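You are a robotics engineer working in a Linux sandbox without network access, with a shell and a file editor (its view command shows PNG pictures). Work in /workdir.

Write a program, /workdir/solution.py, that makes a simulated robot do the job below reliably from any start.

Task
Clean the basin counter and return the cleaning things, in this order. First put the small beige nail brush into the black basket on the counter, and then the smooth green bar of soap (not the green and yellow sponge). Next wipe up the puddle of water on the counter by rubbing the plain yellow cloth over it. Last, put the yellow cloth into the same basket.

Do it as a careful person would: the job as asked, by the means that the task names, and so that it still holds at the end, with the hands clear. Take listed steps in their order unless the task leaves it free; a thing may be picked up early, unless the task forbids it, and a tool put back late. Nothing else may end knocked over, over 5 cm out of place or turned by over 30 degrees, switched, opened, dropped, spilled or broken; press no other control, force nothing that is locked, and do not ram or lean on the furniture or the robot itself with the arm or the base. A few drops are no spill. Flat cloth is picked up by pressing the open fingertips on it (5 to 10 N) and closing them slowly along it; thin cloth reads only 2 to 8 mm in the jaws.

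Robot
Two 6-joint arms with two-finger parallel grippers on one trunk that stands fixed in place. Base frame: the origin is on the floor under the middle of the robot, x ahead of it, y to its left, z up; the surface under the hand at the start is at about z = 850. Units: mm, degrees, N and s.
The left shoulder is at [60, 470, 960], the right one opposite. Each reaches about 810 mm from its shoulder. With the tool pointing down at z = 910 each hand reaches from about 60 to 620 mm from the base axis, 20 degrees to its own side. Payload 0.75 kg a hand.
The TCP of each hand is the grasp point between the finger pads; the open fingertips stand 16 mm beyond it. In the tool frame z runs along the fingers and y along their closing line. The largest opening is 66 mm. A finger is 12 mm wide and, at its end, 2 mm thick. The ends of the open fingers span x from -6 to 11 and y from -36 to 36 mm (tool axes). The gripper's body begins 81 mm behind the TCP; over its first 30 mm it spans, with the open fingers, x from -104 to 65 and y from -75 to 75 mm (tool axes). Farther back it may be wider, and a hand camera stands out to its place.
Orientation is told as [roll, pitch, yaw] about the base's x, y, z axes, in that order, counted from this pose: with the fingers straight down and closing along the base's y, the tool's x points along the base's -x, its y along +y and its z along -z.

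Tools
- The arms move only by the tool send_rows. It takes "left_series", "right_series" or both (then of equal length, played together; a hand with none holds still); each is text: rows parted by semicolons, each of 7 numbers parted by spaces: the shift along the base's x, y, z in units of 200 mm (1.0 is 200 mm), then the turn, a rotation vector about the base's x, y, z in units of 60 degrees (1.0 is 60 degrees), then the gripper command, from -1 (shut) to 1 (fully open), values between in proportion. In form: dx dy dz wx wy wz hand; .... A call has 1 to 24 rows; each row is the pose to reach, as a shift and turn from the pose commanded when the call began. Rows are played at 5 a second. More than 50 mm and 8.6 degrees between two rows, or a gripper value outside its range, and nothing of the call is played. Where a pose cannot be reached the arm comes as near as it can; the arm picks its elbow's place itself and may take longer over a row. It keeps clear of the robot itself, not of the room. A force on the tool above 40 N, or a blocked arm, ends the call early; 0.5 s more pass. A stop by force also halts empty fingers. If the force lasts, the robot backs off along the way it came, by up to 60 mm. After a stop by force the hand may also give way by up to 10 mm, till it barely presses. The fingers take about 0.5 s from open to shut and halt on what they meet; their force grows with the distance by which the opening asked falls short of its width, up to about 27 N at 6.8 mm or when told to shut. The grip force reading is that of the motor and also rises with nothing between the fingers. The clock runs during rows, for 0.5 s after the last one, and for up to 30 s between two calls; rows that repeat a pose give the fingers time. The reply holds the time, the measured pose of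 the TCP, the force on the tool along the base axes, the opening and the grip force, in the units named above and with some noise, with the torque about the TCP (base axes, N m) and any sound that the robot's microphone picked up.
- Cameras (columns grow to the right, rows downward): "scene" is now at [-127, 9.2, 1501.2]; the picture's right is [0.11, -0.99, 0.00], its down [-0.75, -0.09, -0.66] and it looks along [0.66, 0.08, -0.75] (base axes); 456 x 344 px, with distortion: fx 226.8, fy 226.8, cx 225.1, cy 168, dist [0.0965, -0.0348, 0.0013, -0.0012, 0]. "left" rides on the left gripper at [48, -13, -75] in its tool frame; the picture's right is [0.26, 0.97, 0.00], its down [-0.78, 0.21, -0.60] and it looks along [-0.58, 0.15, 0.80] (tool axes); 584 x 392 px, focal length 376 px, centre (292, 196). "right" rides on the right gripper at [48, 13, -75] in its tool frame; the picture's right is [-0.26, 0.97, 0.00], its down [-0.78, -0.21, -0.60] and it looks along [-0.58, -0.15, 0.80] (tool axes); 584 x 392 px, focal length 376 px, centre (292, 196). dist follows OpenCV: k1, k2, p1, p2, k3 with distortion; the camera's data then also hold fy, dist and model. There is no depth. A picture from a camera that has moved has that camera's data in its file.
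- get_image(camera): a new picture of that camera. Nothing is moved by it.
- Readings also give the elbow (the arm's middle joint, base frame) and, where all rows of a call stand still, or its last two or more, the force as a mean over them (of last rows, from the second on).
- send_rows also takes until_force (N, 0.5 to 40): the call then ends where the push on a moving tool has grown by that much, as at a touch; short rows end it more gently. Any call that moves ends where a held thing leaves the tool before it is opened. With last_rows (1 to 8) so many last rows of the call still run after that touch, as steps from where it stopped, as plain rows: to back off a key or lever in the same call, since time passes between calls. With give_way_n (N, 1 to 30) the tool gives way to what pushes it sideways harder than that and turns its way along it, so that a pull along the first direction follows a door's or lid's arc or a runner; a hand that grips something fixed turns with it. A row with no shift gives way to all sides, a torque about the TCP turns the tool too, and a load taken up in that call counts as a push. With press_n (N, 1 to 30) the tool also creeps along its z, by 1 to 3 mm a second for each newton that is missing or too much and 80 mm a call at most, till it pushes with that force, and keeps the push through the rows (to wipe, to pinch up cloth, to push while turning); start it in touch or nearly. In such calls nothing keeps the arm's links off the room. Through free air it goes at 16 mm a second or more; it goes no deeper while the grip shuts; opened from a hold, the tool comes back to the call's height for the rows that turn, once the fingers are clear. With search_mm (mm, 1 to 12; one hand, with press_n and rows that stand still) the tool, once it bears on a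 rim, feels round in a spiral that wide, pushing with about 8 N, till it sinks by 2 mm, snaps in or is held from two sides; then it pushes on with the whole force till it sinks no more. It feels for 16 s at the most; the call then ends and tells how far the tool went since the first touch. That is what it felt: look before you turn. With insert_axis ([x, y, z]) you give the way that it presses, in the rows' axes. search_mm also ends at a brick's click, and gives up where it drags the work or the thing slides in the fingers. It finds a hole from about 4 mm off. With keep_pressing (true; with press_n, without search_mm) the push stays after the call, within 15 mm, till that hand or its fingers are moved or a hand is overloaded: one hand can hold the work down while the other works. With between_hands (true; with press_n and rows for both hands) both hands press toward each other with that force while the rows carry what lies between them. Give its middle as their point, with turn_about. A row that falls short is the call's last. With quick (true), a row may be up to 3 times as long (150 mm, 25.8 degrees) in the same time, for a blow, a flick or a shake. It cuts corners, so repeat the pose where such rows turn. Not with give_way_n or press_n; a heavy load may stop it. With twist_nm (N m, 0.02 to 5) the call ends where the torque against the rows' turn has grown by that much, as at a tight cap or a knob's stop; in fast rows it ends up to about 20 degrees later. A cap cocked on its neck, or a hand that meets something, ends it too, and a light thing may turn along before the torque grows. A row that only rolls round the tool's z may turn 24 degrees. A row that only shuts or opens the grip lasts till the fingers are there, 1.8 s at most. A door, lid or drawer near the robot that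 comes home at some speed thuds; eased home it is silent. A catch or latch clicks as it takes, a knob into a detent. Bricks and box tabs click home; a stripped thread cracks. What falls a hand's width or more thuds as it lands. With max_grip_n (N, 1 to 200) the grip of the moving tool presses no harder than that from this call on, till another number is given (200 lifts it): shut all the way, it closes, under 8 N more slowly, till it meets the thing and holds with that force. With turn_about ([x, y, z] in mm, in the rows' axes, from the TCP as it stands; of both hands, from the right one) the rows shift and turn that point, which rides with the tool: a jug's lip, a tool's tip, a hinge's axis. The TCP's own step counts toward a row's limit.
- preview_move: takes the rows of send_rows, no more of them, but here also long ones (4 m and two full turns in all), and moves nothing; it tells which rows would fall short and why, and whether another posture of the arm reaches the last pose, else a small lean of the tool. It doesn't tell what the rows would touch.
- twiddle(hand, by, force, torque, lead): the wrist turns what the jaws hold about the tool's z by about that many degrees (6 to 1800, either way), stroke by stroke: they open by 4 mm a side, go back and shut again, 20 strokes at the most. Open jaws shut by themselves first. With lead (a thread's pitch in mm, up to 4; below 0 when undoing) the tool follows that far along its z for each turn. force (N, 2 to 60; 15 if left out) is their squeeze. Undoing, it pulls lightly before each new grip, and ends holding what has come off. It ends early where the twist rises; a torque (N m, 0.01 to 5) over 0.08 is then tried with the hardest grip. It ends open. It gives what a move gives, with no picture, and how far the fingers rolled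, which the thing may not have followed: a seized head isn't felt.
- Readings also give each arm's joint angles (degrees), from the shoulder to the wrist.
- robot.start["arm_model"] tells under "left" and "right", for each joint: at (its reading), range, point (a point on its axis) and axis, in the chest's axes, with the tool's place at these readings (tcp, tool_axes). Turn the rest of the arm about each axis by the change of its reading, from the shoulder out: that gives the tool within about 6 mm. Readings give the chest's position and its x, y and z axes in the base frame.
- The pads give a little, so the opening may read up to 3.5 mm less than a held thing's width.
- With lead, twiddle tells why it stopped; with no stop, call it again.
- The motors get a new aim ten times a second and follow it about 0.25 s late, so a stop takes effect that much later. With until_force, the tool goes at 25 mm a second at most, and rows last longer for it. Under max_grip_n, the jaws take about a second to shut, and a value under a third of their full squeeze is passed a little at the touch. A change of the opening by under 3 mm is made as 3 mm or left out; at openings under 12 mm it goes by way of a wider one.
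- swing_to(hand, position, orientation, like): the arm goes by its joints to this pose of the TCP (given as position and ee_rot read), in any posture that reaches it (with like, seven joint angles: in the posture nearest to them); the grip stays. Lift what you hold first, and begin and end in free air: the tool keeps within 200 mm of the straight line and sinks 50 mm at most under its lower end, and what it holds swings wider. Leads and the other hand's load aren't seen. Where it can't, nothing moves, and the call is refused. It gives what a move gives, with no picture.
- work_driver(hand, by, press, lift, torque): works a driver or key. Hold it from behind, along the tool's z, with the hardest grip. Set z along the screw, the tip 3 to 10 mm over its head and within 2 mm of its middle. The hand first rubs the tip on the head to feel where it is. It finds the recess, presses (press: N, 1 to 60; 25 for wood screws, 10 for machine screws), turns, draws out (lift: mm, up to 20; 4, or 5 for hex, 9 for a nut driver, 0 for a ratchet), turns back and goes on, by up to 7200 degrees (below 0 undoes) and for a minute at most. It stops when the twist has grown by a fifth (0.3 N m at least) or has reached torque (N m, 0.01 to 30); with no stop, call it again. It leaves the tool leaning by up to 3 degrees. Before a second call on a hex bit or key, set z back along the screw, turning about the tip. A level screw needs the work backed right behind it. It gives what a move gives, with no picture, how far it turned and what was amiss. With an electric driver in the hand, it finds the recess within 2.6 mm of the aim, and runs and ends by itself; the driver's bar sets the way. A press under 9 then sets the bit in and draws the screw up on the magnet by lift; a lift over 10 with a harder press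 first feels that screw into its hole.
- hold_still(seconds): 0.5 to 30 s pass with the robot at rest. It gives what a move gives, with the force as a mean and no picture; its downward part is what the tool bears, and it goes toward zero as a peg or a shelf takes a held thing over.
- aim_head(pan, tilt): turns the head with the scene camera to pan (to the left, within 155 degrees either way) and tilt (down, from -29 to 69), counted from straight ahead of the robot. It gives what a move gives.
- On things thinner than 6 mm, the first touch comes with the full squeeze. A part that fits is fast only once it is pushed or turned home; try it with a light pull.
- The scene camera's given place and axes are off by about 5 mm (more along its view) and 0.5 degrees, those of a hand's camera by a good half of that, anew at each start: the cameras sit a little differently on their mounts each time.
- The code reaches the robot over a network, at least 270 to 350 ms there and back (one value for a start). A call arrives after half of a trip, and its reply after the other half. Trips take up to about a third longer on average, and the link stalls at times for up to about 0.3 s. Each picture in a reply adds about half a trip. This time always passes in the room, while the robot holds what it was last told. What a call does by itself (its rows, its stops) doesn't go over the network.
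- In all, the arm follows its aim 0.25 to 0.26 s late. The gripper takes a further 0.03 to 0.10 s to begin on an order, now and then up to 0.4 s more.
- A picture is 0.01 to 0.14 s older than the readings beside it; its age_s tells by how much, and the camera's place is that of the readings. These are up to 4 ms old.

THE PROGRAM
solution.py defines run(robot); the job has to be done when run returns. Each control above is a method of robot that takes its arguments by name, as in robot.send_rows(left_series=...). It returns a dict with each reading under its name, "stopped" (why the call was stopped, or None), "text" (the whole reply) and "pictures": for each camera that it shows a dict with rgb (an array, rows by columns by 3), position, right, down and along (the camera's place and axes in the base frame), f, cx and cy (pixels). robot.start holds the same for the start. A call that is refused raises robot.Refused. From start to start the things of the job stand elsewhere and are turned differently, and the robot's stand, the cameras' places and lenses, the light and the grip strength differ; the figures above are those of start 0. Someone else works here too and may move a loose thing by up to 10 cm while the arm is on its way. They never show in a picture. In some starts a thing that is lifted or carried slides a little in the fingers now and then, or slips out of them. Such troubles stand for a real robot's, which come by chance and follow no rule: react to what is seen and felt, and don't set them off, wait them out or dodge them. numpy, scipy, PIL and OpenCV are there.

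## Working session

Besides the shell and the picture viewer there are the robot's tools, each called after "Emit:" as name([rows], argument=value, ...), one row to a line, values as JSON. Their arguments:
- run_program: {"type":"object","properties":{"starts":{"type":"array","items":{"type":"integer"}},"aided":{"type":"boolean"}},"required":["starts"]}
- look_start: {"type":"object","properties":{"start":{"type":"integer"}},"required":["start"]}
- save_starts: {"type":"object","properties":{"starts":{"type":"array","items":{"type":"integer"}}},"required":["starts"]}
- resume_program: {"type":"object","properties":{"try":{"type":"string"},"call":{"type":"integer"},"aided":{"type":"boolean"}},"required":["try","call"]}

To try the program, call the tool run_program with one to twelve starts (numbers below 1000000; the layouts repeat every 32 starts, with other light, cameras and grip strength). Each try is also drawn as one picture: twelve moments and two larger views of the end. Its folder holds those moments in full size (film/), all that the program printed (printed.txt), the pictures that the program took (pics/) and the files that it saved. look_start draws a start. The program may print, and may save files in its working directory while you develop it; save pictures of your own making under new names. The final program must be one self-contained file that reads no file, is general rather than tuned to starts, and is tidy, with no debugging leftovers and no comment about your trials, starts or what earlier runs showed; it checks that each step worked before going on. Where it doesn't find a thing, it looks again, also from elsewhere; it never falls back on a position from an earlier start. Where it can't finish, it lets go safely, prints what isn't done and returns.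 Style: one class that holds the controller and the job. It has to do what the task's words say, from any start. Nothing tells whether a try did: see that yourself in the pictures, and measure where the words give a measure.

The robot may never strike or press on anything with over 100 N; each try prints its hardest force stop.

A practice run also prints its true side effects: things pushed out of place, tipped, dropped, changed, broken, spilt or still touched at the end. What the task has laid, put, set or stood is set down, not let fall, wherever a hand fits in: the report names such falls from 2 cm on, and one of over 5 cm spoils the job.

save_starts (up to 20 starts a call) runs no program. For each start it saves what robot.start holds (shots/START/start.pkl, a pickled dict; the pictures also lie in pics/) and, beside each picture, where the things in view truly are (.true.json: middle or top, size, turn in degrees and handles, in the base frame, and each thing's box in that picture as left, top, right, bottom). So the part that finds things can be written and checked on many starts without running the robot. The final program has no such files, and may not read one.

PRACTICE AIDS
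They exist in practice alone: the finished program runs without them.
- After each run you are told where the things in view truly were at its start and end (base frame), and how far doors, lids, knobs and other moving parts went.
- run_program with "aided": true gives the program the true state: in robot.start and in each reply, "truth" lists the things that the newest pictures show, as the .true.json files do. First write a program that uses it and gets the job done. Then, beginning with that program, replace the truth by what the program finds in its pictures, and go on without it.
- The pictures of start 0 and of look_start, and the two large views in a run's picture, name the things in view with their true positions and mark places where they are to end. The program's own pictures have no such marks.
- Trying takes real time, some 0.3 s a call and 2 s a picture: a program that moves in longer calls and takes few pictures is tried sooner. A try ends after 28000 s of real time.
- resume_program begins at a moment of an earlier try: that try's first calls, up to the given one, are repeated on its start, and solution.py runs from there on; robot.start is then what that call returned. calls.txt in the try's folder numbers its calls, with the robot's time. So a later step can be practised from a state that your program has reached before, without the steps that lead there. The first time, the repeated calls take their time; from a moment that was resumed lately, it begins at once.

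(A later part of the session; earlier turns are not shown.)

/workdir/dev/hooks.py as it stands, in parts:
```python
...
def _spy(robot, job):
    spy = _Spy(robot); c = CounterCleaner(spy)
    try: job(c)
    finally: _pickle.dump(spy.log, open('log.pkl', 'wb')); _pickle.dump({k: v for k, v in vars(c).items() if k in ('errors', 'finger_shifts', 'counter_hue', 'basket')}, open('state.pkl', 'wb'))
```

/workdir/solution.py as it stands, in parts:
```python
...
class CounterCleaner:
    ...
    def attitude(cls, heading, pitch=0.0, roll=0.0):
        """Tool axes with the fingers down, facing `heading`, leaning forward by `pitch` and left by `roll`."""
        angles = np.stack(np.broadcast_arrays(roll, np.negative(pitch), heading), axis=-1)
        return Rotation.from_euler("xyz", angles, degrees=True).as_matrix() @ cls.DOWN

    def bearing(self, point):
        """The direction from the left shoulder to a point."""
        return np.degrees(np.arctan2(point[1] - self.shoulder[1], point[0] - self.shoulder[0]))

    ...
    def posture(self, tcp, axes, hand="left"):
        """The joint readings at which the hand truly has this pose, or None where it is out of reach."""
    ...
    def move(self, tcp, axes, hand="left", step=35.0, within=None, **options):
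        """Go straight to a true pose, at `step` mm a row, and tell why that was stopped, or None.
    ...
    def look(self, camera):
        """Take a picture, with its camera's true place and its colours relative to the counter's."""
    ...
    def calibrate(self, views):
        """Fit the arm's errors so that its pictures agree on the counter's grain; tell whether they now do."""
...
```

```bash
cd /workdir && ls -la . src dev runs && cat src/*.py
```

```text
.:
total 56
drwxr-xr-x  8 agent agent  4096 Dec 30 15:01 .
drwxr-xr-x 22 root  root   4096 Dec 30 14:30 ..
drwxr-xr-x  2 agent agent  4096 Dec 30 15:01 dev
drwxr-xr-x  2 agent agent  4096 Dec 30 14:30 pics
drwxr-xr-x 12 agent agent  4096 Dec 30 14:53 runs
drwxr-xr-x 42 agent agent  4096 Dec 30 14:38 shots
-rw-r--r--  1 agent agent 24197 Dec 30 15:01 solution.py
drwxr-xr-x  2 agent agent  4096 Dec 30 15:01 src
drwxr-xr-x  3 agent agent  4096 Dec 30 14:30 start0

dev:
total 4144
drwxr-xr-x 2 agent agent    4096 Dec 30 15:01 .
drwxr-xr-x 8 agent agent    4096 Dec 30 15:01 ..
-rw-r--r-- 1 agent agent    1431 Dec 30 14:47 a.txt
-rw-r--r-- 1 agent agent    1083 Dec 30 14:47 b.txt
-rw-r--r-- 1 agent agent    2931 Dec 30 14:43 ba.py
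-rw-r--r-- 1 agent agent    1398 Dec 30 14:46 ba2.py
-rw-r--r-- 1 agent agent     737 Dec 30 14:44 chk.py
-rw-r--r-- 1 agent agent    2039 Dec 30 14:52 col.py
-rw-r--r-- 1 agent agent    3835 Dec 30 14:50 core.py
-rw-r--r-- 1 agent agent    1518 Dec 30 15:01 exp1.py
-rw-r--r-- 1 agent agent    1698 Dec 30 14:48 fric.py
-rw-r--r-- 1 agent agent    1650 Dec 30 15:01 hooks.py
-rw-r--r-- 1 agent agent    3776 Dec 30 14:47 kin.py
-rw-r--r-- 1 agent agent 1333182 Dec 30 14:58 m1.png
-rw-r--r-- 1 agent agent 2830511 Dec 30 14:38 m2.png
-rw-r--r-- 1 agent agent     801 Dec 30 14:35 montage.py
-rw-r--r-- 1 agent agent    1711 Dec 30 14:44 probe_base.py
-rw-r--r-- 1 agent agent    1563 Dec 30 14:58 pud.py
-rw-r--r-- 1 agent agent    1904 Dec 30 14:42 sfm.py
-rw-r--r-- 1 agent agent     851 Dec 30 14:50 show.py

runs:
total 48
drwxr-xr-x 12 agent agent 4096 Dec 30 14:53 .
drwxr-xr-x  8 agent agent 4096 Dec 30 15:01 ..
drwxr-xr-x  4 agent agent 4096 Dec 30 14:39 003_start0
drwxr-xr-x  4 agent agent 4096 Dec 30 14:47 004_start0
drwxr-xr-x  4 agent agent 4096 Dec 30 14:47 004_start32
drwxr-xr-x  4 agent agent 4096 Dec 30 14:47 004_start64
drwxr-xr-x  4 agent agent 4096 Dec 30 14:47 005_start1
drwxr-xr-x  4 agent agent 4096 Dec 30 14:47 005_start16
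drwxr-xr-x  4 agent agent 4096 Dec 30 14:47 005_start19
drwxr-xr-x  4 agent agent 4096 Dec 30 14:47 005_start31
drwxr-xr-x  4 agent agent 4096 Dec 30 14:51 006_start64
drwxr-xr-x  4 agent agent 4096 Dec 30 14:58 007_start64

src:
total 48
drwxr-xr-x 2 agent agent 4096 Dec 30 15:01 .
drwxr-xr-x 8 agent agent 4096 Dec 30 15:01 ..
-rw-r--r-- 1 agent agent  683 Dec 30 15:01 10_head.py
-rw-r--r-- 1 agent agent 1328 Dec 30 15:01 20_const.py
-rw-r--r-- 1 agent agent  947 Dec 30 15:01 30_init.py
-rw-r--r-- 1 agent agent 4264 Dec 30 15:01 40_kin.py
-rw-r--r-- 1 agent agent 2755 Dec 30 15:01 50_move.py
-rw-r--r-- 1 agent agent 6031 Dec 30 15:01 60_view.py
-rw-r--r-- 1 agent agent 5021 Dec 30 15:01 70_calib.py
"""Clean the basin counter: brush and soap into the basket, wipe up the puddle, cloth into the basket.

The left arm does the work. Its readings are some degrees off, so it first calibrates itself on the
grain of the counter. The head camera finds things roughly, the left hand's camera measures them from
close by, and the right hand's camera checks the wiping. Units: mm, degrees, N.
"""
from itertools import combinations, product
from types import SimpleNamespace

import cv2
import numpy as np
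from scipy.optimize import least_squares, minimize
from scipy.spatial.transform import Rotation


class CounterCleaner:
    """The controller of both arms, the vision and the job."""

    # The counter, and the part of it that is mapped from above at 1 mm a pixel: (x, y) of the map's
    # first pixel, and its (columns, rows). Rows run against x and columns against y.
    TOP = 850.0
    MAP_CORNER = (800.0, 650.0)
    MAP_SIZE = (800, 650)

    # The arm and its hand.
    JOINTS = [0, 1, 3, 4, 5, 6]
    DOWN = np.diag([-1.0, 1.0, -1.0])
    WRIST_TO_TCP = 200.0
    WRIST_REACH = 600.0
    OPENING = 66.0
    CAMERA_AT = {"left": np.array([48.0, -13.0, -75.0]), "right": np.array([48.0, 13.0, -75.0])}
    SIGHT = {"left": np.array([-0.48, 0.13, 0.87]), "right": np.array([-0.48, -0.13, 0.87])}
    # The open fingers in the left hand's picture, each outline beginning at the fingertip's corner,
    # and these two corners in the tool frame.
    FINGER_OUTLINES = (np.array([(170, 86), (168, 121), (22, 400), (-40, 440), (-40, 101)]),
                       np.array([(415, 146), (400, 176), (448, 400), (624, 440), (624, 254)]))
    FINGER_CORNERS = np.array([(7.5, -33.3, 16.0), (7.5, 33.3, 16.0)])

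    # What is expected of the calibration's unknowns: six joint offsets, six joint sags (per N m),
    # the hand camera's shift and turn on its mount, and the height of the arm's base.
    DOUBT = np.array([1.0, 0.7, 0.7, 4, 3, 3] + [0.01, 0.1, 0.15, 0.2, 0.2, 0.01] + [0.7] * 3 + [0.3] * 3 + [1.5])

    def __init__(self, robot):
        self.robot = robot
        self.state = robot.start
        self.jaws = {"left": 1.0, "right": 1.0}
        chest = np.array(robot.start["chest position"])
        self.arms = {}
        for hand, model in robot.start["arm_model"].items():
            axes = np.array(model["axis"])[self.JOINTS]
            self.arms[hand] = SimpleNamespace(
                zero=np.array(model["at"])[self.JOINTS], limits=np.array(model["range"])[self.JOINTS],
                points=np.array(model["point"])[self.JOINTS] + chest,
                axes=axes / np.linalg.norm(axes, axis=1, keepdims=True), tcp=model["tcp"] + chest,
                tool=Rotation.from_matrix(np.transpose(model["tool_axes"])).as_matrix())
        self.shoulder = self.arms["left"].points[1]
        self.errors = np.zeros(len(self.DOUBT))
        self.finger_shifts = np.zeros((2, 2))
        self.counter_hue = {}
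        self.basket = None

    # ------------------------------------------------------------------ geometry and kinematics

    @staticmethod
    def turn(vector):
        """The matrix of a rotation vector."""
        return Rotation.from_rotvec(vector, degrees=True).as_matrix()

    @classmethod
    def attitude(cls, heading, pitch=0.0, roll=0.0):
        """Tool axes with the fingers down, facing `heading`, leaning forward by `pitch` and left by `roll`."""
        angles = np.stack(np.broadcast_arrays(roll, np.negative(pitch), heading), axis=-1)
        return Rotation.from_euler("xyz", angles, degrees=True).as_matrix() @ cls.DOWN

    def bearing(self, point):
        """The direction from the left shoulder to a point."""
        return np.degrees(np.arctan2(point[1] - self.shoulder[1], point[0] - self.shoulder[0]))

    def forward(self, joints, hand="left"):
        """TCP, tool axes, joint points and joint axes, for one posture or an array of them."""
        arm = self.arms[hand]
        change = np.asarray(joints) - arm.zero
        axes, shift = np.eye(3), np.zeros(3)
        points, pivots = [], []
        for i, (point, axis) in enumerate(zip(arm.points, arm.axes)):
            step = self.turn(change[..., i, None] * axis)
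            shift = shift + (axes @ (point - step @ point)[..., None])[..., 0]
            axes = axes @ step
            points.append(axes @ point + shift)
            pivots.append(axes @ axis)
        return axes @ arm.tcp + shift, axes @ arm.tool, np.stack(points, -2), np.stack(pivots, -2)

    def joint_errors(self, joints, errors):
        """How far the left arm's joints truly stand from their readings: an offset, and sag under its weight."""
        tcp, _, points, pivots = self.forward(joints)
        shoulder, elbow, wrist = (points[..., i, None, :] for i in (1, 2, 4))
        links = (((shoulder + elbow) / 2, 8.0, 1), ((elbow + wrist) / 2, 7.5, 2),
                 (0.55 * wrist + 0.45 * tcp[..., None, :], 9.0, 4))
        torques = sum((np.cross(middle - points, [0, 0, -weight]) * pivots).sum(-1) * (np.arange(6) <= last)
                      for middle, weight, last in links) / 1000
        return errors[:6] + errors[6:12] * torques

    def correction(self, joints, errors):
        """The rigid motion (matrix, shift) that takes the left hand from where it is read to where it is."""
        read_tcp, read_axes = self.forward(joints)[:2]
        tcp, axes = self.forward(joints + self.joint_errors(joints, errors))[:2]
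        matrix = axes @ np.swapaxes(read_axes, -1, -2)
        return matrix, tcp - (matrix @ read_tcp[..., None])[..., 0] + [0, 0, errors[18]]

    def joints(self, hand="left"):
        return np.array(self.state[hand + "_joint angles"])[self.JOINTS]

    def pose(self):
        """The left hand's true TCP and tool axes."""
        matrix, shift = self.correction(self.joints(), self.errors)
        axes = Rotation.from_euler("xyz", self.state["left_ee_rot"], degrees=True).as_matrix() @ self.DOWN
        return matrix @ self.state["left_position"] + shift, matrix @ axes

    def posture(self, tcp, axes, hand="left"):
        """The joint readings at which the hand truly has this pose, or None where it is out of reach."""
        arm = self.arms[hand]
        joints = arm.zero.copy()
        joints[5] += np.degrees(np.arctan2(-axes[0, 1], axes[1, 1])) * (1 if hand == "left" else -1)
        aim = tcp - [0, 0, self.errors[18]] if hand == "left" else tcp
        for _ in range(40):
            at, frame, points, pivots = self.forward(joints, hand)
            miss = np.r_[aim - at, 200 * Rotation.from_matrix(axes @ frame.T).as_rotvec()]
            if np.linalg.norm(miss) < 0.05:
                break
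            slopes = np.r_[np.cross(pivots, at - points).T, 200 * pivots.T]
            step = np.degrees(np.linalg.solve(slopes.T @ slopes + 25 * np.eye(6), slopes.T @ miss))
            joints += step * min(1, 20 / np.abs(step).max())
        else:
            return None
        if hand == "left":
            joints -= self.joint_errors(joints, self.errors)
        joints[5] = (joints[5] + 180) % 360 - 180
        inside = np.all((joints > arm.limits[:, 0] + 4) & (joints < arm.limits[:, 1] - 4))
        return joints if inside and joints[2] > 20 else None

    # ------------------------------------------------------------------ motion

    def play(self, rows, hand="left", **options):
        """Send rows of (shift, turn[, jaws]) and tell why the call was stopped, or None."""
        text = ";".join(" ".join(f"{value:.5f}" for value in
                                 (*np.divide(row[:3], 200), *np.divide(row[3:6], 60), *(row[6:] or [self.jaws[hand]])))
                        for row in map(list, rows))
        self.state = self.robot.send_rows(**{hand + "_series": text}, **options)
        return self.state["stopped"]

    def move(self, tcp, axes, hand="left", step=35.0, within=None, **options):
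        """Go straight to a true pose, at `step` mm a row, and tell why that was stopped, or None.

        The soft joints fall short of their aim; with `within`, the rest is made up till it is that small.
        """
        goal = self.posture(np.asarray(tcp, float), axes, hand)
        if goal is None:
            raise RuntimeError(f"the {hand} hand cannot reach {np.round(tcp)}")
        aim = self.forward(goal, hand)[0]
        for _ in range(1 if within is None else 4):
            joints, start = self.joints(hand), np.array(self.state[hand + "_position"])
            frames = self.forward(np.linspace(joints, goal, 9), hand)[1]
            angle = np.degrees(Rotation.from_matrix(frames[1:] @ frames[:-1].transpose(0, 2, 1)).magnitude().sum())
            count = int(max(np.linalg.norm(aim - start) / step, angle / 6.5)) + 1
            shares = np.r_[0, 0.3, np.arange(1, count), count - 0.3, count, count] / count
            places = start + shares[:, None] * (aim - start)
            frames = self.forward(joints + shares[:, None] * (goal - joints), hand)[1]
            for first in range(0, len(shares) - 1, 24):
                part = slice(first + 1, first + 25)
                turns = Rotation.from_matrix(frames[part] @ frames[first].T).as_rotvec(degrees=True)
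                stopped = self.play(np.c_[places[part] - places[first], turns], hand, **options)
                if stopped:
                    return stopped
            if within is None or np.linalg.norm(aim - self.state[hand + "_position"]) < within:
                break
        return None

    def set_jaws(self, opening, rows=3):
        """Bring the left hand's jaws to this opening; 0 shuts them with full force."""
        before = 2 * self.width() / self.OPENING - 1
        self.jaws["left"] = float(np.clip(2 * opening / self.OPENING - 1, -1, 1))
        values = np.r_[np.linspace(before, self.jaws["left"], rows + 1)[1:], [self.jaws["left"]] * 2]
        self.play([[0] * 6 + [value] for value in np.clip(values, -1, 1)])

    def width(self):
        return self.state["left_gripper_width"]

    # ------------------------------------------------------------------ pictures

    def look(self, camera):
        """Take a picture, with its camera's true place and its colours relative to the counter's."""
        picture = self.robot.get_image(camera=camera)["pictures"][camera]
        rgb = picture["rgb"].astype(np.float32)
        lens = np.array([[picture["f"], 0, picture["cx"] - 0.5],
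                         [0, picture.get("fy", picture["f"]), picture["cy"] - 0.5], [0, 0, 1]])
        if "dist" in picture:
            rgb = cv2.undistort(rgb, lens, np.asarray(picture["dist"], float))
        axes = Rotation.from_matrix(np.c_[picture["right"], picture["down"], picture["along"]]).as_matrix()
        view = SimpleNamespace(camera=camera, rgb=rgb, lens=lens, joints=self.joints(),
                               origin=np.array(picture["position"], float), axes=axes)
        view.as_read = view.origin, view.axes
        if camera == "left":
            view.origin, view.axes = self.camera_pose(view.joints, *view.as_read, self.errors)
        view.free = self.unhidden(view)
        logs = np.log(cv2.GaussianBlur(rgb, (0, 0), 0.5 if camera == "scene" else 0.9) + 3)
        hue = logs[..., [0, 2]] - logs[..., [1]]
        if camera not in self.counter_hue:
            mapped = self.from_above(view, np.dstack([hue, logs[..., 1] * view.free]))
            self.counter_hue[camera] = self.commonest(mapped[mapped[..., 2] > 3.8][:, :2])
        view.red, view.blue = np.moveaxis(hue - self.counter_hue[camera], -1, 0)
        grey = view.free & (np.abs(view.red) < 0.06) & (np.abs(view.blue - 0.02) < 0.12) & (logs[..., 1] > 3.8)
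        view.light = logs[..., 1] - (np.median(logs[..., 1][grey]) if grey.mean() > 0.02 else 4.7)
        view.counter = grey & (view.light > -0.6) & (view.light < 0.5)
        return view

    @staticmethod
    def commonest(samples):
        """The middle of the densest cluster of colour samples."""
        middle = np.median(samples, axis=0)
        for radius in (0.2, 0.1, 0.05):
            middle = np.median(samples[np.linalg.norm(samples - middle, axis=1) < radius], axis=0)
        return middle

    def camera_pose(self, joints, origin, axes, errors):
        """The left camera's true place and axes, from those that came with a picture (or several)."""
        matrix, shift = self.correction(joints, errors)
        origin = origin + self.forward(joints)[1] @ errors[12:15]
        return (matrix @ origin[..., None])[..., 0] + shift, matrix @ axes @ self.turn(errors[15:18])

    def unhidden(self, view):
        """The pixels in which the robot does not see itself."""
        free = (view.rgb.sum(axis=2) > 0).astype(np.uint8) if view.camera == "scene" else \
            np.ones(view.rgb.shape[:2], np.uint8)
        if view.camera == "scene":
            free = cv2.morphologyEx(free, cv2.MORPH_CLOSE, np.ones((5, 5)))
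            tcp, axes, points, _ = self.forward(view.joints)
            shoulder, elbow, wrist = points[[1, 2, 4]]
            parts = [(shoulder - [0, 0, 70], shoulder, 70), (shoulder, elbow, 32), (elbow, wrist, 42),
                     (wrist, tcp - 70 * axes[:, 2], 48), (tcp - 70 * axes[:, 2], tcp, 45),
                     (tcp + axes @ [0, -65, -95], tcp + axes @ [0, 65, -95], 36),
                     (tcp + axes @ [-85, 0, -115], tcp + axes @ [55, 0, -85], 36)]
            for start, end, radius in parts:
                for point in np.linspace(start, end, 12):
                    depth = (point - view.origin) @ view.axes[:, 2]
                    if depth > 200:
                        centre = tuple(self.pixels(view, point).round().astype(int).tolist())
                        cv2.circle(free, centre, int(radius * view.lens[0, 0] / depth) + 1, 0, -1)
        else:
            for outline, shift in zip(self.FINGER_OUTLINES, self.finger_shifts):
                if view.camera == "left":
                    corners = outline + shift * np.array([[1], [1], [2], [2], [1.5]])
                else:
                    corners = outline * [-1, 1] + [free.shape[1], 0]
                corners = corners.round().astype(np.int32)
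                cv2.fillPoly(free, [corners], 0)
                cv2.polylines(free, [corners], True, 0, 12 if view.camera == "left" and self.finger_shifts.any() else 60)
        return free > 0

    @staticmethod
    def pixels(view, points):
        """Where points show in a picture."""
        seen = (points - view.origin) @ view.axes @ view.lens.T
        return seen[..., :2] / np.maximum(seen[..., 2:], 1.0)

    @staticmethod
    def on_plane(view, pixels, height):
        """The points at this height that pixels show."""
        pixels = np.asarray(pixels, float)
        flat = np.concatenate([(pixels - view.lens[:2, 2]) / np.diag(view.lens)[:2], np.ones_like(pixels[..., :1])], -1)
        rays = (view.axes @ flat[..., None])[..., 0]
        return view.origin + rays * (height - view.origin[..., 2:]) / np.minimum(rays[..., 2:], -0.01)

    def map_points(self, cells):
        """The points of the counter for (column, row) cells of its map."""
        cells = np.asarray(cells, float)
        return np.concatenate([self.MAP_CORNER - cells[..., ::-1], np.full_like(cells[..., :1], self.TOP)], -1)

    def from_above(self, view, image):
        """An image of this view laid on the map of the counter; 0 where the view shows nothing."""
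        to_base = np.array([[0, -1, self.MAP_CORNER[0]], [-1, 0, self.MAP_CORNER[1]], [0, 0, self.TOP]])
        to_picture = view.lens @ view.axes.T @ (to_base - np.outer(view.origin, [0, 0, 1]))
        return cv2.warpPerspective(image.astype(np.float32), to_picture, self.MAP_SIZE,
                                   flags=cv2.INTER_LINEAR | cv2.WARP_INVERSE_MAP)

    @staticmethod
    def smooth(image, mask, sigma):
        """A blur that takes in only the masked pixels."""
        mask = mask.astype(np.float32)
        return cv2.GaussianBlur(image * mask, (0, 0), sigma) / (cv2.GaussianBlur(mask, (0, 0), sigma) + 1e-6)

    # ------------------------------------------------------------------ self-calibration

    def locate_fingers(self, views):
        """Find the fingertips in the left hand's pictures, and from them how its camera sits on the mount."""
        brightest = np.max([view.light for view in views], axis=0)
        dark = np.clip((0.85 - np.exp(brightest)) / 0.4, 0, 1).astype(np.float32)
        for i, outline in enumerate(self.FINGER_OUTLINES):
            column, row = outline[0]
            template = cv2.fillPoly(np.zeros((81, 81), np.uint8), [(outline - outline[0] + 40).astype(np.int32)], 1)
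            window = dark[row - 80:row + 81, column - 80:column + 81]
            scores = cv2.matchTemplate(window, template.astype(np.float32), cv2.TM_CCOEFF_NORMED)
            self.finger_shifts[i] = np.subtract(cv2.minMaxLoc(scores)[3], 40)
        found = np.array([outline[0] for outline in self.FINGER_OUTLINES]) + self.finger_shifts
        axes = self.forward(views[0].joints)[1].T @ views[0].as_read[1]

        def misfit(shift):
            camera = SimpleNamespace(origin=self.CAMERA_AT["left"] + shift, axes=axes, lens=views[0].lens)
            return np.r_[(self.pixels(camera, self.FINGER_CORNERS) - found).ravel(), shift / 3]
        return least_squares(misfit, np.zeros(3)).x

    def grain(self, view):
        """The counter's fine pattern on the map, and where the view shows it."""
        mask = self.from_above(view, cv2.erode(view.counter.astype(np.uint8), np.ones((7, 7)))) > 0.99
        image = self.from_above(view, np.log(view.rgb.sum(axis=2) + 20))
        return np.clip(self.smooth(image, mask, 1) - self.smooth(image, mask, 5), -0.03, 0.03) * mask, mask

    def match_grain(self, views, search):
        """Spots of the counter that two views both show, as rows of (view, view, pixel, pixel)."""
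        half = 20
        maps = [self.grain(view) for view in views]
        cover = [cv2.blur(mask.astype(np.float32), (2 * half + 1,) * 2) for _, mask in maps]
        rim = half + search
        cells = np.array(list(product(range(rim, self.MAP_SIZE[0] - rim, 28), range(rim, self.MAP_SIZE[1] - rim, 28))))
        ties = []
        for a, b in combinations(range(len(views)), 2):
            shared = (cover[a][cells[:, 1], cells[:, 0]] > 0.97) & (cover[b][cells[:, 1], cells[:, 0]] > 0.9)
            found = []
            for u, v in cells[shared]:
                scores = cv2.matchTemplate(maps[b][0][v - rim:v + rim + 1, u - rim:u + rim + 1],
                                           maps[a][0][v - half:v + half + 1, u - half:u + half + 1], cv2.TM_CCOEFF_NORMED)
                _, best, _, (du, dv) = cv2.minMaxLoc(scores)
                if best > 0.5 and 0 < min(du, dv) and max(du, dv) < 2 * search:
                    before, after = scores[[dv, dv - 1], [du - 1, du]], scores[[dv, dv + 1], [du + 1, du]]
                    peak = (du, dv) + 0.5 * (after - before) / (2 * best - before - after + 1e-6) - search
                    found.append(np.r_[a, b, self.pixels(views[a], self.map_points((u, v))),
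                                       self.pixels(views[b], self.map_points((u, v) + peak))])
            if len(found) >= 3:
                ties += found
        return np.reshape(ties, (-1, 6))

    def calibrate(self, views):
        """Fit the arm's errors so that its pictures agree on the counter's grain; tell whether they now do."""
        expected = np.zeros(len(self.DOUBT))
        expected[12:15] = self.locate_fingers(views)
        joints = np.array([view.joints for view in views])
        origins, frames = (np.array(part) for part in zip(*(view.as_read for view in views)))
        for search in (30, 16, 8):
            ties = self.match_grain(views, search)
            if len(ties) < 15:
                return False
            a, b = ties[:, :2].astype(int).T

            def gaps(errors):
                origin, axes = self.camera_pose(joints, origins, frames, errors)
                first, second = (self.on_plane(SimpleNamespace(origin=origin[i], axes=axes[i], lens=views[0].lens),
                                               pixels, self.TOP) for i, pixels in ((a, ties[:, 2:4]), (b, ties[:, 4:])))
                return (first - second)[:, :2].ravel()

            def misfit(errors):
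                gap = gaps(errors) / 0.4
                gap = np.sign(gap) * np.sqrt(np.log1p(gap ** 2)) if search < 30 else gap / (1 + gap ** 2) ** 0.25
                return np.r_[gap * min(1, np.sqrt(150 / len(ties))), (errors - expected) / self.DOUBT]
            self.errors = least_squares(misfit, self.errors, x_scale=self.DOUBT, max_nfev=30).x
            for view in views:
                view.origin, view.axes = self.camera_pose(view.joints, *view.as_read, self.errors)
        self.note("calibration", len(ties), np.median(np.abs(gaps(self.errors))).round(2), self.errors.round(2).tolist(), expected[12:15].round(1), self.finger_shifts.tolist())
        return len(ties) > 80 and np.median(np.abs(gaps(self.errors))) < 0.7
```

```bash
cd /workdir && cat dev/hooks.py dev/exp1.py dev/show.py dev/montage.py dev/pud.py
```

```text
import pickle as _pickle
class _Spy:
    def __init__(s, robot):
        s._r = robot; s.start = robot.start; s.Refused = robot.Refused; s.log = [('start', robot.start)]; s.out = open('moves.txt', 'w'); s.notes = []
    def __getattr__(s, name):
        def call(**kw):
            import sys
            f = sys._getframe(1); names = []
            while f and len(names) < 7:
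                names.append(f.f_code.co_name); f = f.f_back
            tag = '<'.join([n for n in names if n not in ('play', 'move', 'look', 'run', '<module>', '<listcomp>', '<lambda>')][:2])
            l = getattr(s._r, name)(**kw); s.log.append((tag, l)); h = 'right' if 'right_series' in kw else 'left'
            if 'left_position' in l:
                print(len(s.log) - 1, tag, h[0], l['clock'], l[h + '_position'], l[h + '_ee_rot'], 'F', l[h + '_wrist_force'], 'w', l[h + '_gripper_width'], l[h + '_finger_force'], 'q3', l[h + '_joint angles'][3], {k: v for k, v in kw.items() if 'series' not in k} or '', l['stopped'] or '',
                      [x for x in l['text'].split('\n') if not x.startswith(('left_', 'right_', 'chest', 'head', 'clock')) and 'allow a turn' not in x] or '', file=s.out, flush=True)
            return l
        return call
def _note(self, *a):
    print('   #', len(self.robot.log) - 1, *a, file=self.robot.out, flush=True)
CounterCleaner.note = _note
def _spy(robot, job):
    spy = _Spy(robot); c = CounterCleaner(spy)
    try: job(c)
    finally: _pickle.dump(spy.log, open('log.pkl', 'wb')); _pickle.dump({k: v for k, v in vars(c).items() if k in ('errors', 'finger_shifts', 'counter_hue', 'basket')}, open('state.pkl', 'wb'))
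def _job(c):
    T={t['name']:np.array(t['centre']) for t in c.robot.start['truth'] if 'centre' in t}
    def at(target,heading,dist,pitch=0,roll=0,hand='left'):
        R=c.attitude(heading,pitch,roll); return target-R@(c.CAMERA_AT[hand]+c.SIGHT[hand]*dist),R
    c.robot.aim_head(pan=35,tilt=48); c.look('scene')
    views=[]
    for x,y,h,d,p,r in [(440,380,0,400,0,0),(430,340,0,350,0,0),(420,250,-15,340,-8,0),(400,140,-35,340,-8,0),(400,100,-10,330,0,-12),(480,200,-30,330,10,0),(600,280,-20,340,8,0),(580,380,25,340,0,-10),(400,420,35,340,-12,0),(340,400,-25,350,-12,10)]:
        c.move(*at(np.array([x,y,850.]),h,d,p,r)); views.append(c.look('left'))
    c.note(c.calibrate(views))
    c.move([300,400,1200],c.attitude(0,10)); c.look('scene')
    K=T['cleaning basket']; a=c.bearing(K)
    c.move(*at(np.r_[K[:2],900],a,450,-5)); c.look('left'); c.look('scene')
    c.move(np.r_[K[:2],1060],c.attitude(0,10)); c.look('scene')
    c.move([350,400,1100],c.attitude(0))
    B=T['nail brush']; c.move(*at(B,0,290,-10)); c.look('left')
    S=T['bar of soap']; c.move(*at(S,c.bearing(S),190,15)); c.look('left')
    c.move(*at(S,c.bearing(S)+40,170,20,-15)); c.look('left')
    c.move(*at(T['yellow duster'],c.bearing(T['yellow duster']),300,-10)); c.look('left')
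    W=T['yellow duster']+[-35,-150,-15]
    c.move(*at(W,c.bearing(W),260,-10)); c.look('left')
    c.move([350,350,1100],c.attitude(0))
    c.move(*at(W,80,400,15,0,'right'),'right'); c.look('right'); c.look('scene')
def run(robot): _spy(robot,_job)
import pickle,sys,cv2,numpy as np
sys.path.insert(0,'/workdir/dev')
from montage import grid
run=sys.argv[1]; cols=int(sys.argv[2]); sc=float(sys.argv[3]); sel=sys.argv[4:]
L=pickle.load(open(run+'/log.pkl','rb')); ims=[]
for i,(t,r) in enumerate(L):
    for c,p in r.get('pictures',{}).items():
        if i==0 or (sel and c not in sel and str(i) not in sel and not any('-' in x and int(x.split('-')[0])<=i<=int(x.split('-')[1]) for x in sel)): continue
        im=p['rgb'][:,:,::-1].copy()
        if c=='scene': im=cv2.resize(im,(520,392),interpolation=cv2.INTER_CUBIC)
        im=(255*(im/255.)**.75).astype(np.uint8)
        im=cv2.resize(im,None,fx=sc,fy=sc,interpolation=cv2.INTER_AREA if sc<1 else cv2.INTER_CUBIC)
        cv2.putText(im,f'{i} {t}',(3,14),0,.45,(0,255,255),1); ims.append(im)
cv2.imwrite('/workdir/dev/m1.png',grid(ims,cols))
import sys,pickle,cv2,numpy as np
def load(s): return pickle.load(open(f'/workdir/shots/{s}/start.pkl','rb'))
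def grid(ims,cols):
    h=max(i.shape[0] for i in ims); w=max(i.shape[1] for i in ims)
    rows=(len(ims)+cols-1)//cols
    G=np.zeros((rows*h,cols*w,3),np.uint8)
    for k,i in enumerate(ims):
        G[k//cols*h:k//cols*h+i.shape[0],k%cols*w:k%cols*w+i.shape[1]]=i
    return G
if __name__=='__main__':
    cam=sys.argv[1]; out=sys.argv[2]; cols=int(sys.argv[3]); sc=float(sys.argv[4]); st=list(map(int,sys.argv[5:]))
    ims=[]
    for s in st:
        im=load(s)['pictures'][cam]['rgb'][:,:,::-1].copy()
        im=cv2.resize(im,None,fx=sc,fy=sc,interpolation=cv2.INTER_CUBIC)
        cv2.putText(im,str(s),(5,20),0,0.7,(0,255,255),2); ims.append(im)
    cv2.imwrite(out,grid(ims,cols))
import sys; sys.path.insert(0,'dev')
from sfm import *
from montage import grid
def top(p,x0,y0,half=100,s=1.,C=None,R=None):
    C=p['position'] if C is None else C; R=np.c_[p['right'],p['down'],p['along']] if R is None else R
    i,j=np.mgrid[:int(2*half/s),:int(2*half/s)]; X=np.dstack([x0+half-i*s,y0+half-j*s,np.full(i.shape,850.)])
    Y=(X-C)@R; uv=Y[...,:2]/Y[...,2:]
    if 'dist' in p:
        k=p['dist']; r=(uv**2).sum(-1,keepdims=True); uv=uv*(1+k[0]*r+k[1]*r*r)
    uv=(uv*p['f']+[p['cx']-.5,p['cy']-.5]).astype(np.float32)
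    return cv2.remap(p['rgb'].astype(np.float32),uv[...,0],uv[...,1],cv2.INTER_CUBIC)
def panel(t,sg=1.5):
    f=cv2.GaussianBlur(t,(0,0),sg).clip(0)+3; b=np.log(f[...,2]/f[...,1]); a=np.log(f[...,0]/f[...,1]); l=np.log(t.sum(2).clip(0)+9)
    g=lambda x,k:cv2.cvtColor(np.clip(128+(x-np.median(x))*k,0,255).astype(np.uint8),cv2.COLOR_GRAY2BGR)
    return np.vstack([g(l,500),g(b-a,1200)])
if __name__=='__main__':
    ims=[]
    L=pickle.load(open('runs/007_start64/log.pkl','rb'))
    for i in (3,10,13,14,26,27):
        for c,p in L[i][1]['pictures'].items(): ims.append(panel(top(p,382,118)))
    for s,i in ((31,22),(16,3),(1,22),(19,22),(19,3),(16,22)):
        V,L=views(f'runs/005_start{s}/log.pkl'); x,M,C,R=pickle.load(open(f'runs/005_start{s}/kin.pkl','rb')); c=[t for t in L[0][1]['truth'] if t['name']=='yellow duster'][0]['centre']
        ims.append(panel(top(dict(rgb=V[i]['rgb'],f=376,cx=292,cy=196),c[0]-35,c[1]-150,C=C[i],R=R[i])))
    cv2.imwrite('dev/m1.png',cv2.resize(grid(ims,6),None,fx=1.2,fy=1.2))
```

```bash
cd /workdir && cat > dev/exp1.py <<'EOF'
def _job(c):
    T={t['name']:np.array(t['centre']) for t in c.robot.start['truth'] if 'centre' in t}
    def at(target,heading,dist,pitch=0,roll=0,hand='left'):
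        R=c.attitude(heading,pitch,roll); return target-R@(c.CAMERA_AT[hand]+c.SIGHT[hand]*dist),R
    def go(target,heading,dist,pitch=0,roll=0,hand='left'):
        for dp in (0,5,10,15,20,25,30,-5,-10):
            p=at(target,heading,dist,pitch+dp,roll,hand)
            if c.posture(*p,hand) is not None:
                c.note('pitch',pitch+dp,p[0].round()); return c.move(*p,hand)
        c.note('unreachable',target)
    c.robot.aim_head(pan=35,tilt=48); c.look('scene')
    views=[]
    for x,y,h,d,p,r in [(440,380,0,400,0,0),(430,340,0,350,0,0),(420,250,-15,340,-8,0),(400,140,-35,340,-8,0),(400,100,-10,330,0,-12),(480,200,-30,330,10,0),(600,280,-20,340,8,0),(580,380,25,340,0,-10),(400,420,35,340,-12,0),(340,400,-25,350,-12,10)]:
        c.move(*at(np.array([x,y,850.]),h,d,p,r)); views.append(c.look('left'))
    c.note(c.calibrate(views))
    c.move([300,400,1200],c.attitude(0,10)); c.look('scene')
    K=T['cleaning basket']; a=c.bearing(K)
    go(np.r_[K[:2],900],a,420,-5); c.look('left'); c.look('scene')
    c.move(np.r_[K[:2],1060],c.attitude(0,10)); c.look('scene')
    c.move([350,400,1100],c.attitude(0))
    B=T['nail brush']; go(B,0,290,-10); c.look('left')
    S=T['bar of soap']; go(S,c.bearing(S),190,15); c.look('left')
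    go(S,c.bearing(S)+40,170,20,-15); c.look('left')
    go(T['yellow duster'],c.bearing(T['yellow duster']),300,-10); c.look('left')
    W=T['yellow duster']+[-35,-150,-15]
    go(W,c.bearing(W),260,-10); c.look('left')
    c.move([350,350,1100],c.attitude(0))
    go(W,80,400,15,0,'right'); c.look('right'); c.look('scene')
def run(robot): _spy(robot,_job)
EOF
cat src/*.py dev/hooks.py dev/exp1.py > solution.py; python -c "import solution"
```

```text
(no output)
```

Emit:
run_program(starts=[1,9], aided=true)

```text
start 1: the program ran to its end; ended at 70 s after 44 calls; force stops 0; side effects: none; picture: runs/008_start1/film.png
truly, at the start (base frame, mm): nail brush middle [335.0, 462.0, 867.0], turned 151.0 degrees; cleaning basket top [418.0, 663.0, 854.0], turned 177.0 degrees; bar of soap middle [584.0, 293.0, 865.0], turned -134.0 degrees; yellow duster middle [367.0, 318.0, 865.0], its own corners [[311.0, 311.0, 851.0], [378.0, 320.0, 851.0], [495.0, 297.0, 852.0], [342.0, 418.0, 852.0]], 42% lying open; cleaning basket middle [418.0, 663.0, 923.0], turned 177.0 degrees; sponge middle [530.0, 420.0, 866.0]
truly, at the end (base frame, mm): nail brush middle [335.0, 462.0, 867.0], turned 151.0 degrees; bar of soap middle [584.0, 293.0, 865.0], turned -134.0 degrees; yellow duster middle [367.0, 318.0, 865.0], its own corners [[311.0, 311.0, 851.0], [378.0, 320.0, 851.0], [495.0, 297.0, 852.0], [342.0, 418.0, 852.0]], 42% lying open; cleaning basket middle [418.0, 663.0, 923.0], turned 177.0 degrees; sponge middle [530.0, 420.0, 866.0]; checked cloth middle [551.0, 643.0, 871.0], its own corners [[476.0, 550.0, 867.0], [501.0, 755.0, 855.0], [536.0, 735.0, 859.0], [500.0, 540.0, 904.0]], 44% lying open
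truly, parts that move: top left drawer slides from 0 (shut) to 420 (open) mm: 0 at the start, 0 to 0 on the way, 0 at the end

start 9: the program ran to its end; ended at 70 s after 44 calls; force stops 0; side effects: none; picture: runs/008_start9/film.png
truly, at the start (base frame, mm): nail brush middle [485.0, 398.0, 867.0], turned 147.0 degrees; bar of soap middle [606.0, 237.0, 865.0], turned -180.0 degrees; yellow duster middle [466.0, 268.0, 865.0], its own corners [[411.0, 262.0, 851.0], [479.0, 271.0, 851.0], [569.0, 257.0, 891.0], [436.0, 371.0, 851.0]], 42% lying open; cleaning basket middle [480.0, 618.0, 923.0], turned -7.0 degrees
truly, at the end (base frame, mm): nail brush middle [485.0, 398.0, 867.0], turned 147.0 degrees; bar of soap middle [606.0, 237.0, 865.0], turned -180.0 degrees; yellow duster middle [466.0, 268.0, 865.0], its own corners [[411.0, 262.0, 851.0], [479.0, 271.0, 851.0], [569.0, 257.0, 891.0], [436.0, 371.0, 851.0]], 42% lying open; cleaning basket middle [480.0, 618.0, 923.0], turned -7.0 degrees; sponge middle [630.0, 370.0, 866.0]; checked cloth middle [349.0, 648.0, 871.0], its own corners [[430.0, 735.0, 867.0], [391.0, 532.0, 855.0], [357.0, 554.0, 859.0], [406.0, 746.0, 904.0]], 44% lying open
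truly, parts that move: top left drawer slides from 0 (shut) to 420 (open) mm: 0 at the start, 0 to 0 on the way, 0 at the end
```

```bash
cd /workdir && cat runs/008_start1/moves.txt | cut -c1-330; grep '#' runs/008_start9/moves.txt; python dev/show.py runs/008_start1 4 0.7 23-60
```

```text
1 _job<_spy l 1.5 [265.8, 405.8, 1184.6] [-0.1, 0.4, -0.2] F [-1.2, -1.1, -2.1] w 66.0 0.2 q3 87.5 {'pan': 35, 'tilt': 48}  
3 _job<_spy l 4.2 [294.2, 341.2, 1125.8] [-0.1, -0.5, 0.0] F [0.5, 1.4, 7.3] w 66.0 0.0 q3 94.7   
5 _job<_spy l 6.7 [311.2, 308.7, 1079.4] [-0.1, 0.0, 0.0] F [1.8, 0.8, 6.6] w 66.0 0.1 q3 99.0   
7 _job<_spy l 9.2 [330.7, 241.9, 1079.0] [0.4, 8.3, -14.5] F [-11.0, 10.1, -8.5] w 66.0 0.1 q3 81.6   
9 _job<_spy l 12.0 [314.3, 161.7, 1085.0] [-0.3, 8.4, -35.3] F [-7.9, 10.3, -6.3] w 66.0 0.0 q3 66.9   
11 _job<_spy l 15.0 [296.8, 130.3, 1053.9] [-10.7, 0.7, -10.3] F [12.5, -13.9, 6.5] w 66.0 0.1 q3 84.4   
13 _job<_spy l 17.8 [336.8, 247.5, 1044.4] [-1.3, -9.4, -30.2] F [10.8, -9.8, 4.8] w 66.0 0.1 q3 101.3   
15 _job<_spy l 20.6 [450.2, 302.1, 1057.0] [-0.1, -9.4, -20.3] F [-14.8, 5.7, -8.4] w 66.0 0.1 q3 83.1   
17 _job<_spy l 24.1 [472.8, 337.3, 1073.4] [-9.5, -0.4, 25.2] F [-16.9, 4.5, -8.9] w 66.0 0.1 q3 74.9   
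19 _job<_spy l 26.9 [371.3, 356.1, 1085.6] [0.8, 12.6, 35.4] F [15.5, -3.1, 4.7] w 66.0 0.1 q3 85.8   
21 _job<_spy l 30.9 [241.5, 363.3, 1095.5] [8.8, 12.2, -25.2] F [8.8, -4.9, 3.6] w 66.0 0.1 q3 104.3   
   # 22 calibration 330 0.15 [0.01, 0.4, -1.5, 2.66, -3.62, 0.52, -0.0, -0.03, 0.19, 0.6, -0.15, 0.0, 0.03, 0.5, -1.62, 0.29, 0.1, 0.09, -1.54] [-0.3  0.7 -1.6] [[0.0, -4.0], [-2.0, -2.0]]
   # 22 True
23 _job<_spy l 35.3 [287.0, 412.4, 1196.5] [4.1, -6.7, -0.2] F [-3.2, 0.0, -10.7] w 66.0 0.0 q3 84.8   
   # 24 pitch 0 [ 303.  554. 1190.]
25 go<_job l 38.2 [283.4, 558.8, 1193.6] [2.7, 2.9, 29.6] F [-8.0, -5.3, -12.3] w 66.0 0.1 q3 79.7   
28 _job<_spy l 41.9 [399.1, 661.8, 1058.0] [0.0, -4.9, -0.6] F [-2.6, -2.6, 3.4] w 66.0 0.0 q3 86.9   
30 _job<_spy l 45.4 [340.2, 413.7, 1091.7] [3.9, 4.8, -0.1] F [-0.5, 1.0, -7.8] w 66.0 0.0 q3 95.4   
   # 30 pitch -10 [ 276.  437. 1057.]
31 go<_job l 47.5 [263.0, 448.2, 1064.6] [3.0, 12.9, -0.1] F [12.1, -3.1, 4.7] w 66.0 0.1 q3 111.2   
   # 32 pitch 15 [519. 303. 941.]
33 go<_job l 51.3 [499.9, 319.0, 935.8] [2.4, -10.5, -20.0] F [-13.6, 5.7, -0.2] w 66.0 0.1 q3 91.8   
   # 34 pitch 20 [528. 282. 922.]
35 go<_job l 54.6 [519.5, 293.6, 920.4] [-9.4, -19.8, 18.3] F [2.9, -0.1, 5.5] w 66.0 0.1 q3 96.7   
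   # 36 pitch -10 [ 300.  322. 1065.]
37 go<_job l 58.4 [292.2, 336.9, 1058.0] [2.9, 15.5, -25.9] F [1.6, -0.1, -7.7] w 66.0 0.0 q3 99.9   
   # 38 pitch -10 [ 284.  191. 1012.]
39 go<_job l 61.1 [278.6, 211.6, 1022.4] [2.7, 13.0, -48.0] F [-8.2, 10.7, -3.9] w 66.0 0.0 q3 91.9   
41 _job<_spy l 64.8 [342.2, 359.5, 1090.1] [4.7, 3.9, -0.9] F [1.3, -1.4, -6.7] w 66.0 0.0 q3 92.4   
   # 41 pitch 15 [ 257.  -32. 1076.]
42 go<_job r 68.8 [256.6, -35.4, 1072.4] [0.1, -14.6, 79.5] F [-7.3, -15.6, -6.4] w 66.0 0.1 q3 70.6   
   # 22 calibration 542 0.17 [-0.04, 0.19, -0.35, 1.19, 1.58, 3.81, 0.0, -0.02, -0.08, -0.07, 0.16, 0.0, 1.51, -1.01, -0.18, -0.15, 0.06, -0.05, -0.99] [ 1.8 -0.8 -0.4] [[5.0, 7.0], [2.0, 6.0]]
   # 22 True
   # 24 pitch 0 [ 349.  528. 1190.]
   # 30 pitch -10 [ 426.  373. 1057.]
   # 32 pitch 15 [542. 252. 941.]
   # 34 pitch 20 [549. 230. 922.]
   # 36 pitch -10 [ 399.  272. 1065.]
   # 38 pitch -10 [ 381.  137. 1012.]
   # 41 pitch 15 [ 356.  -82. 1076.]
```

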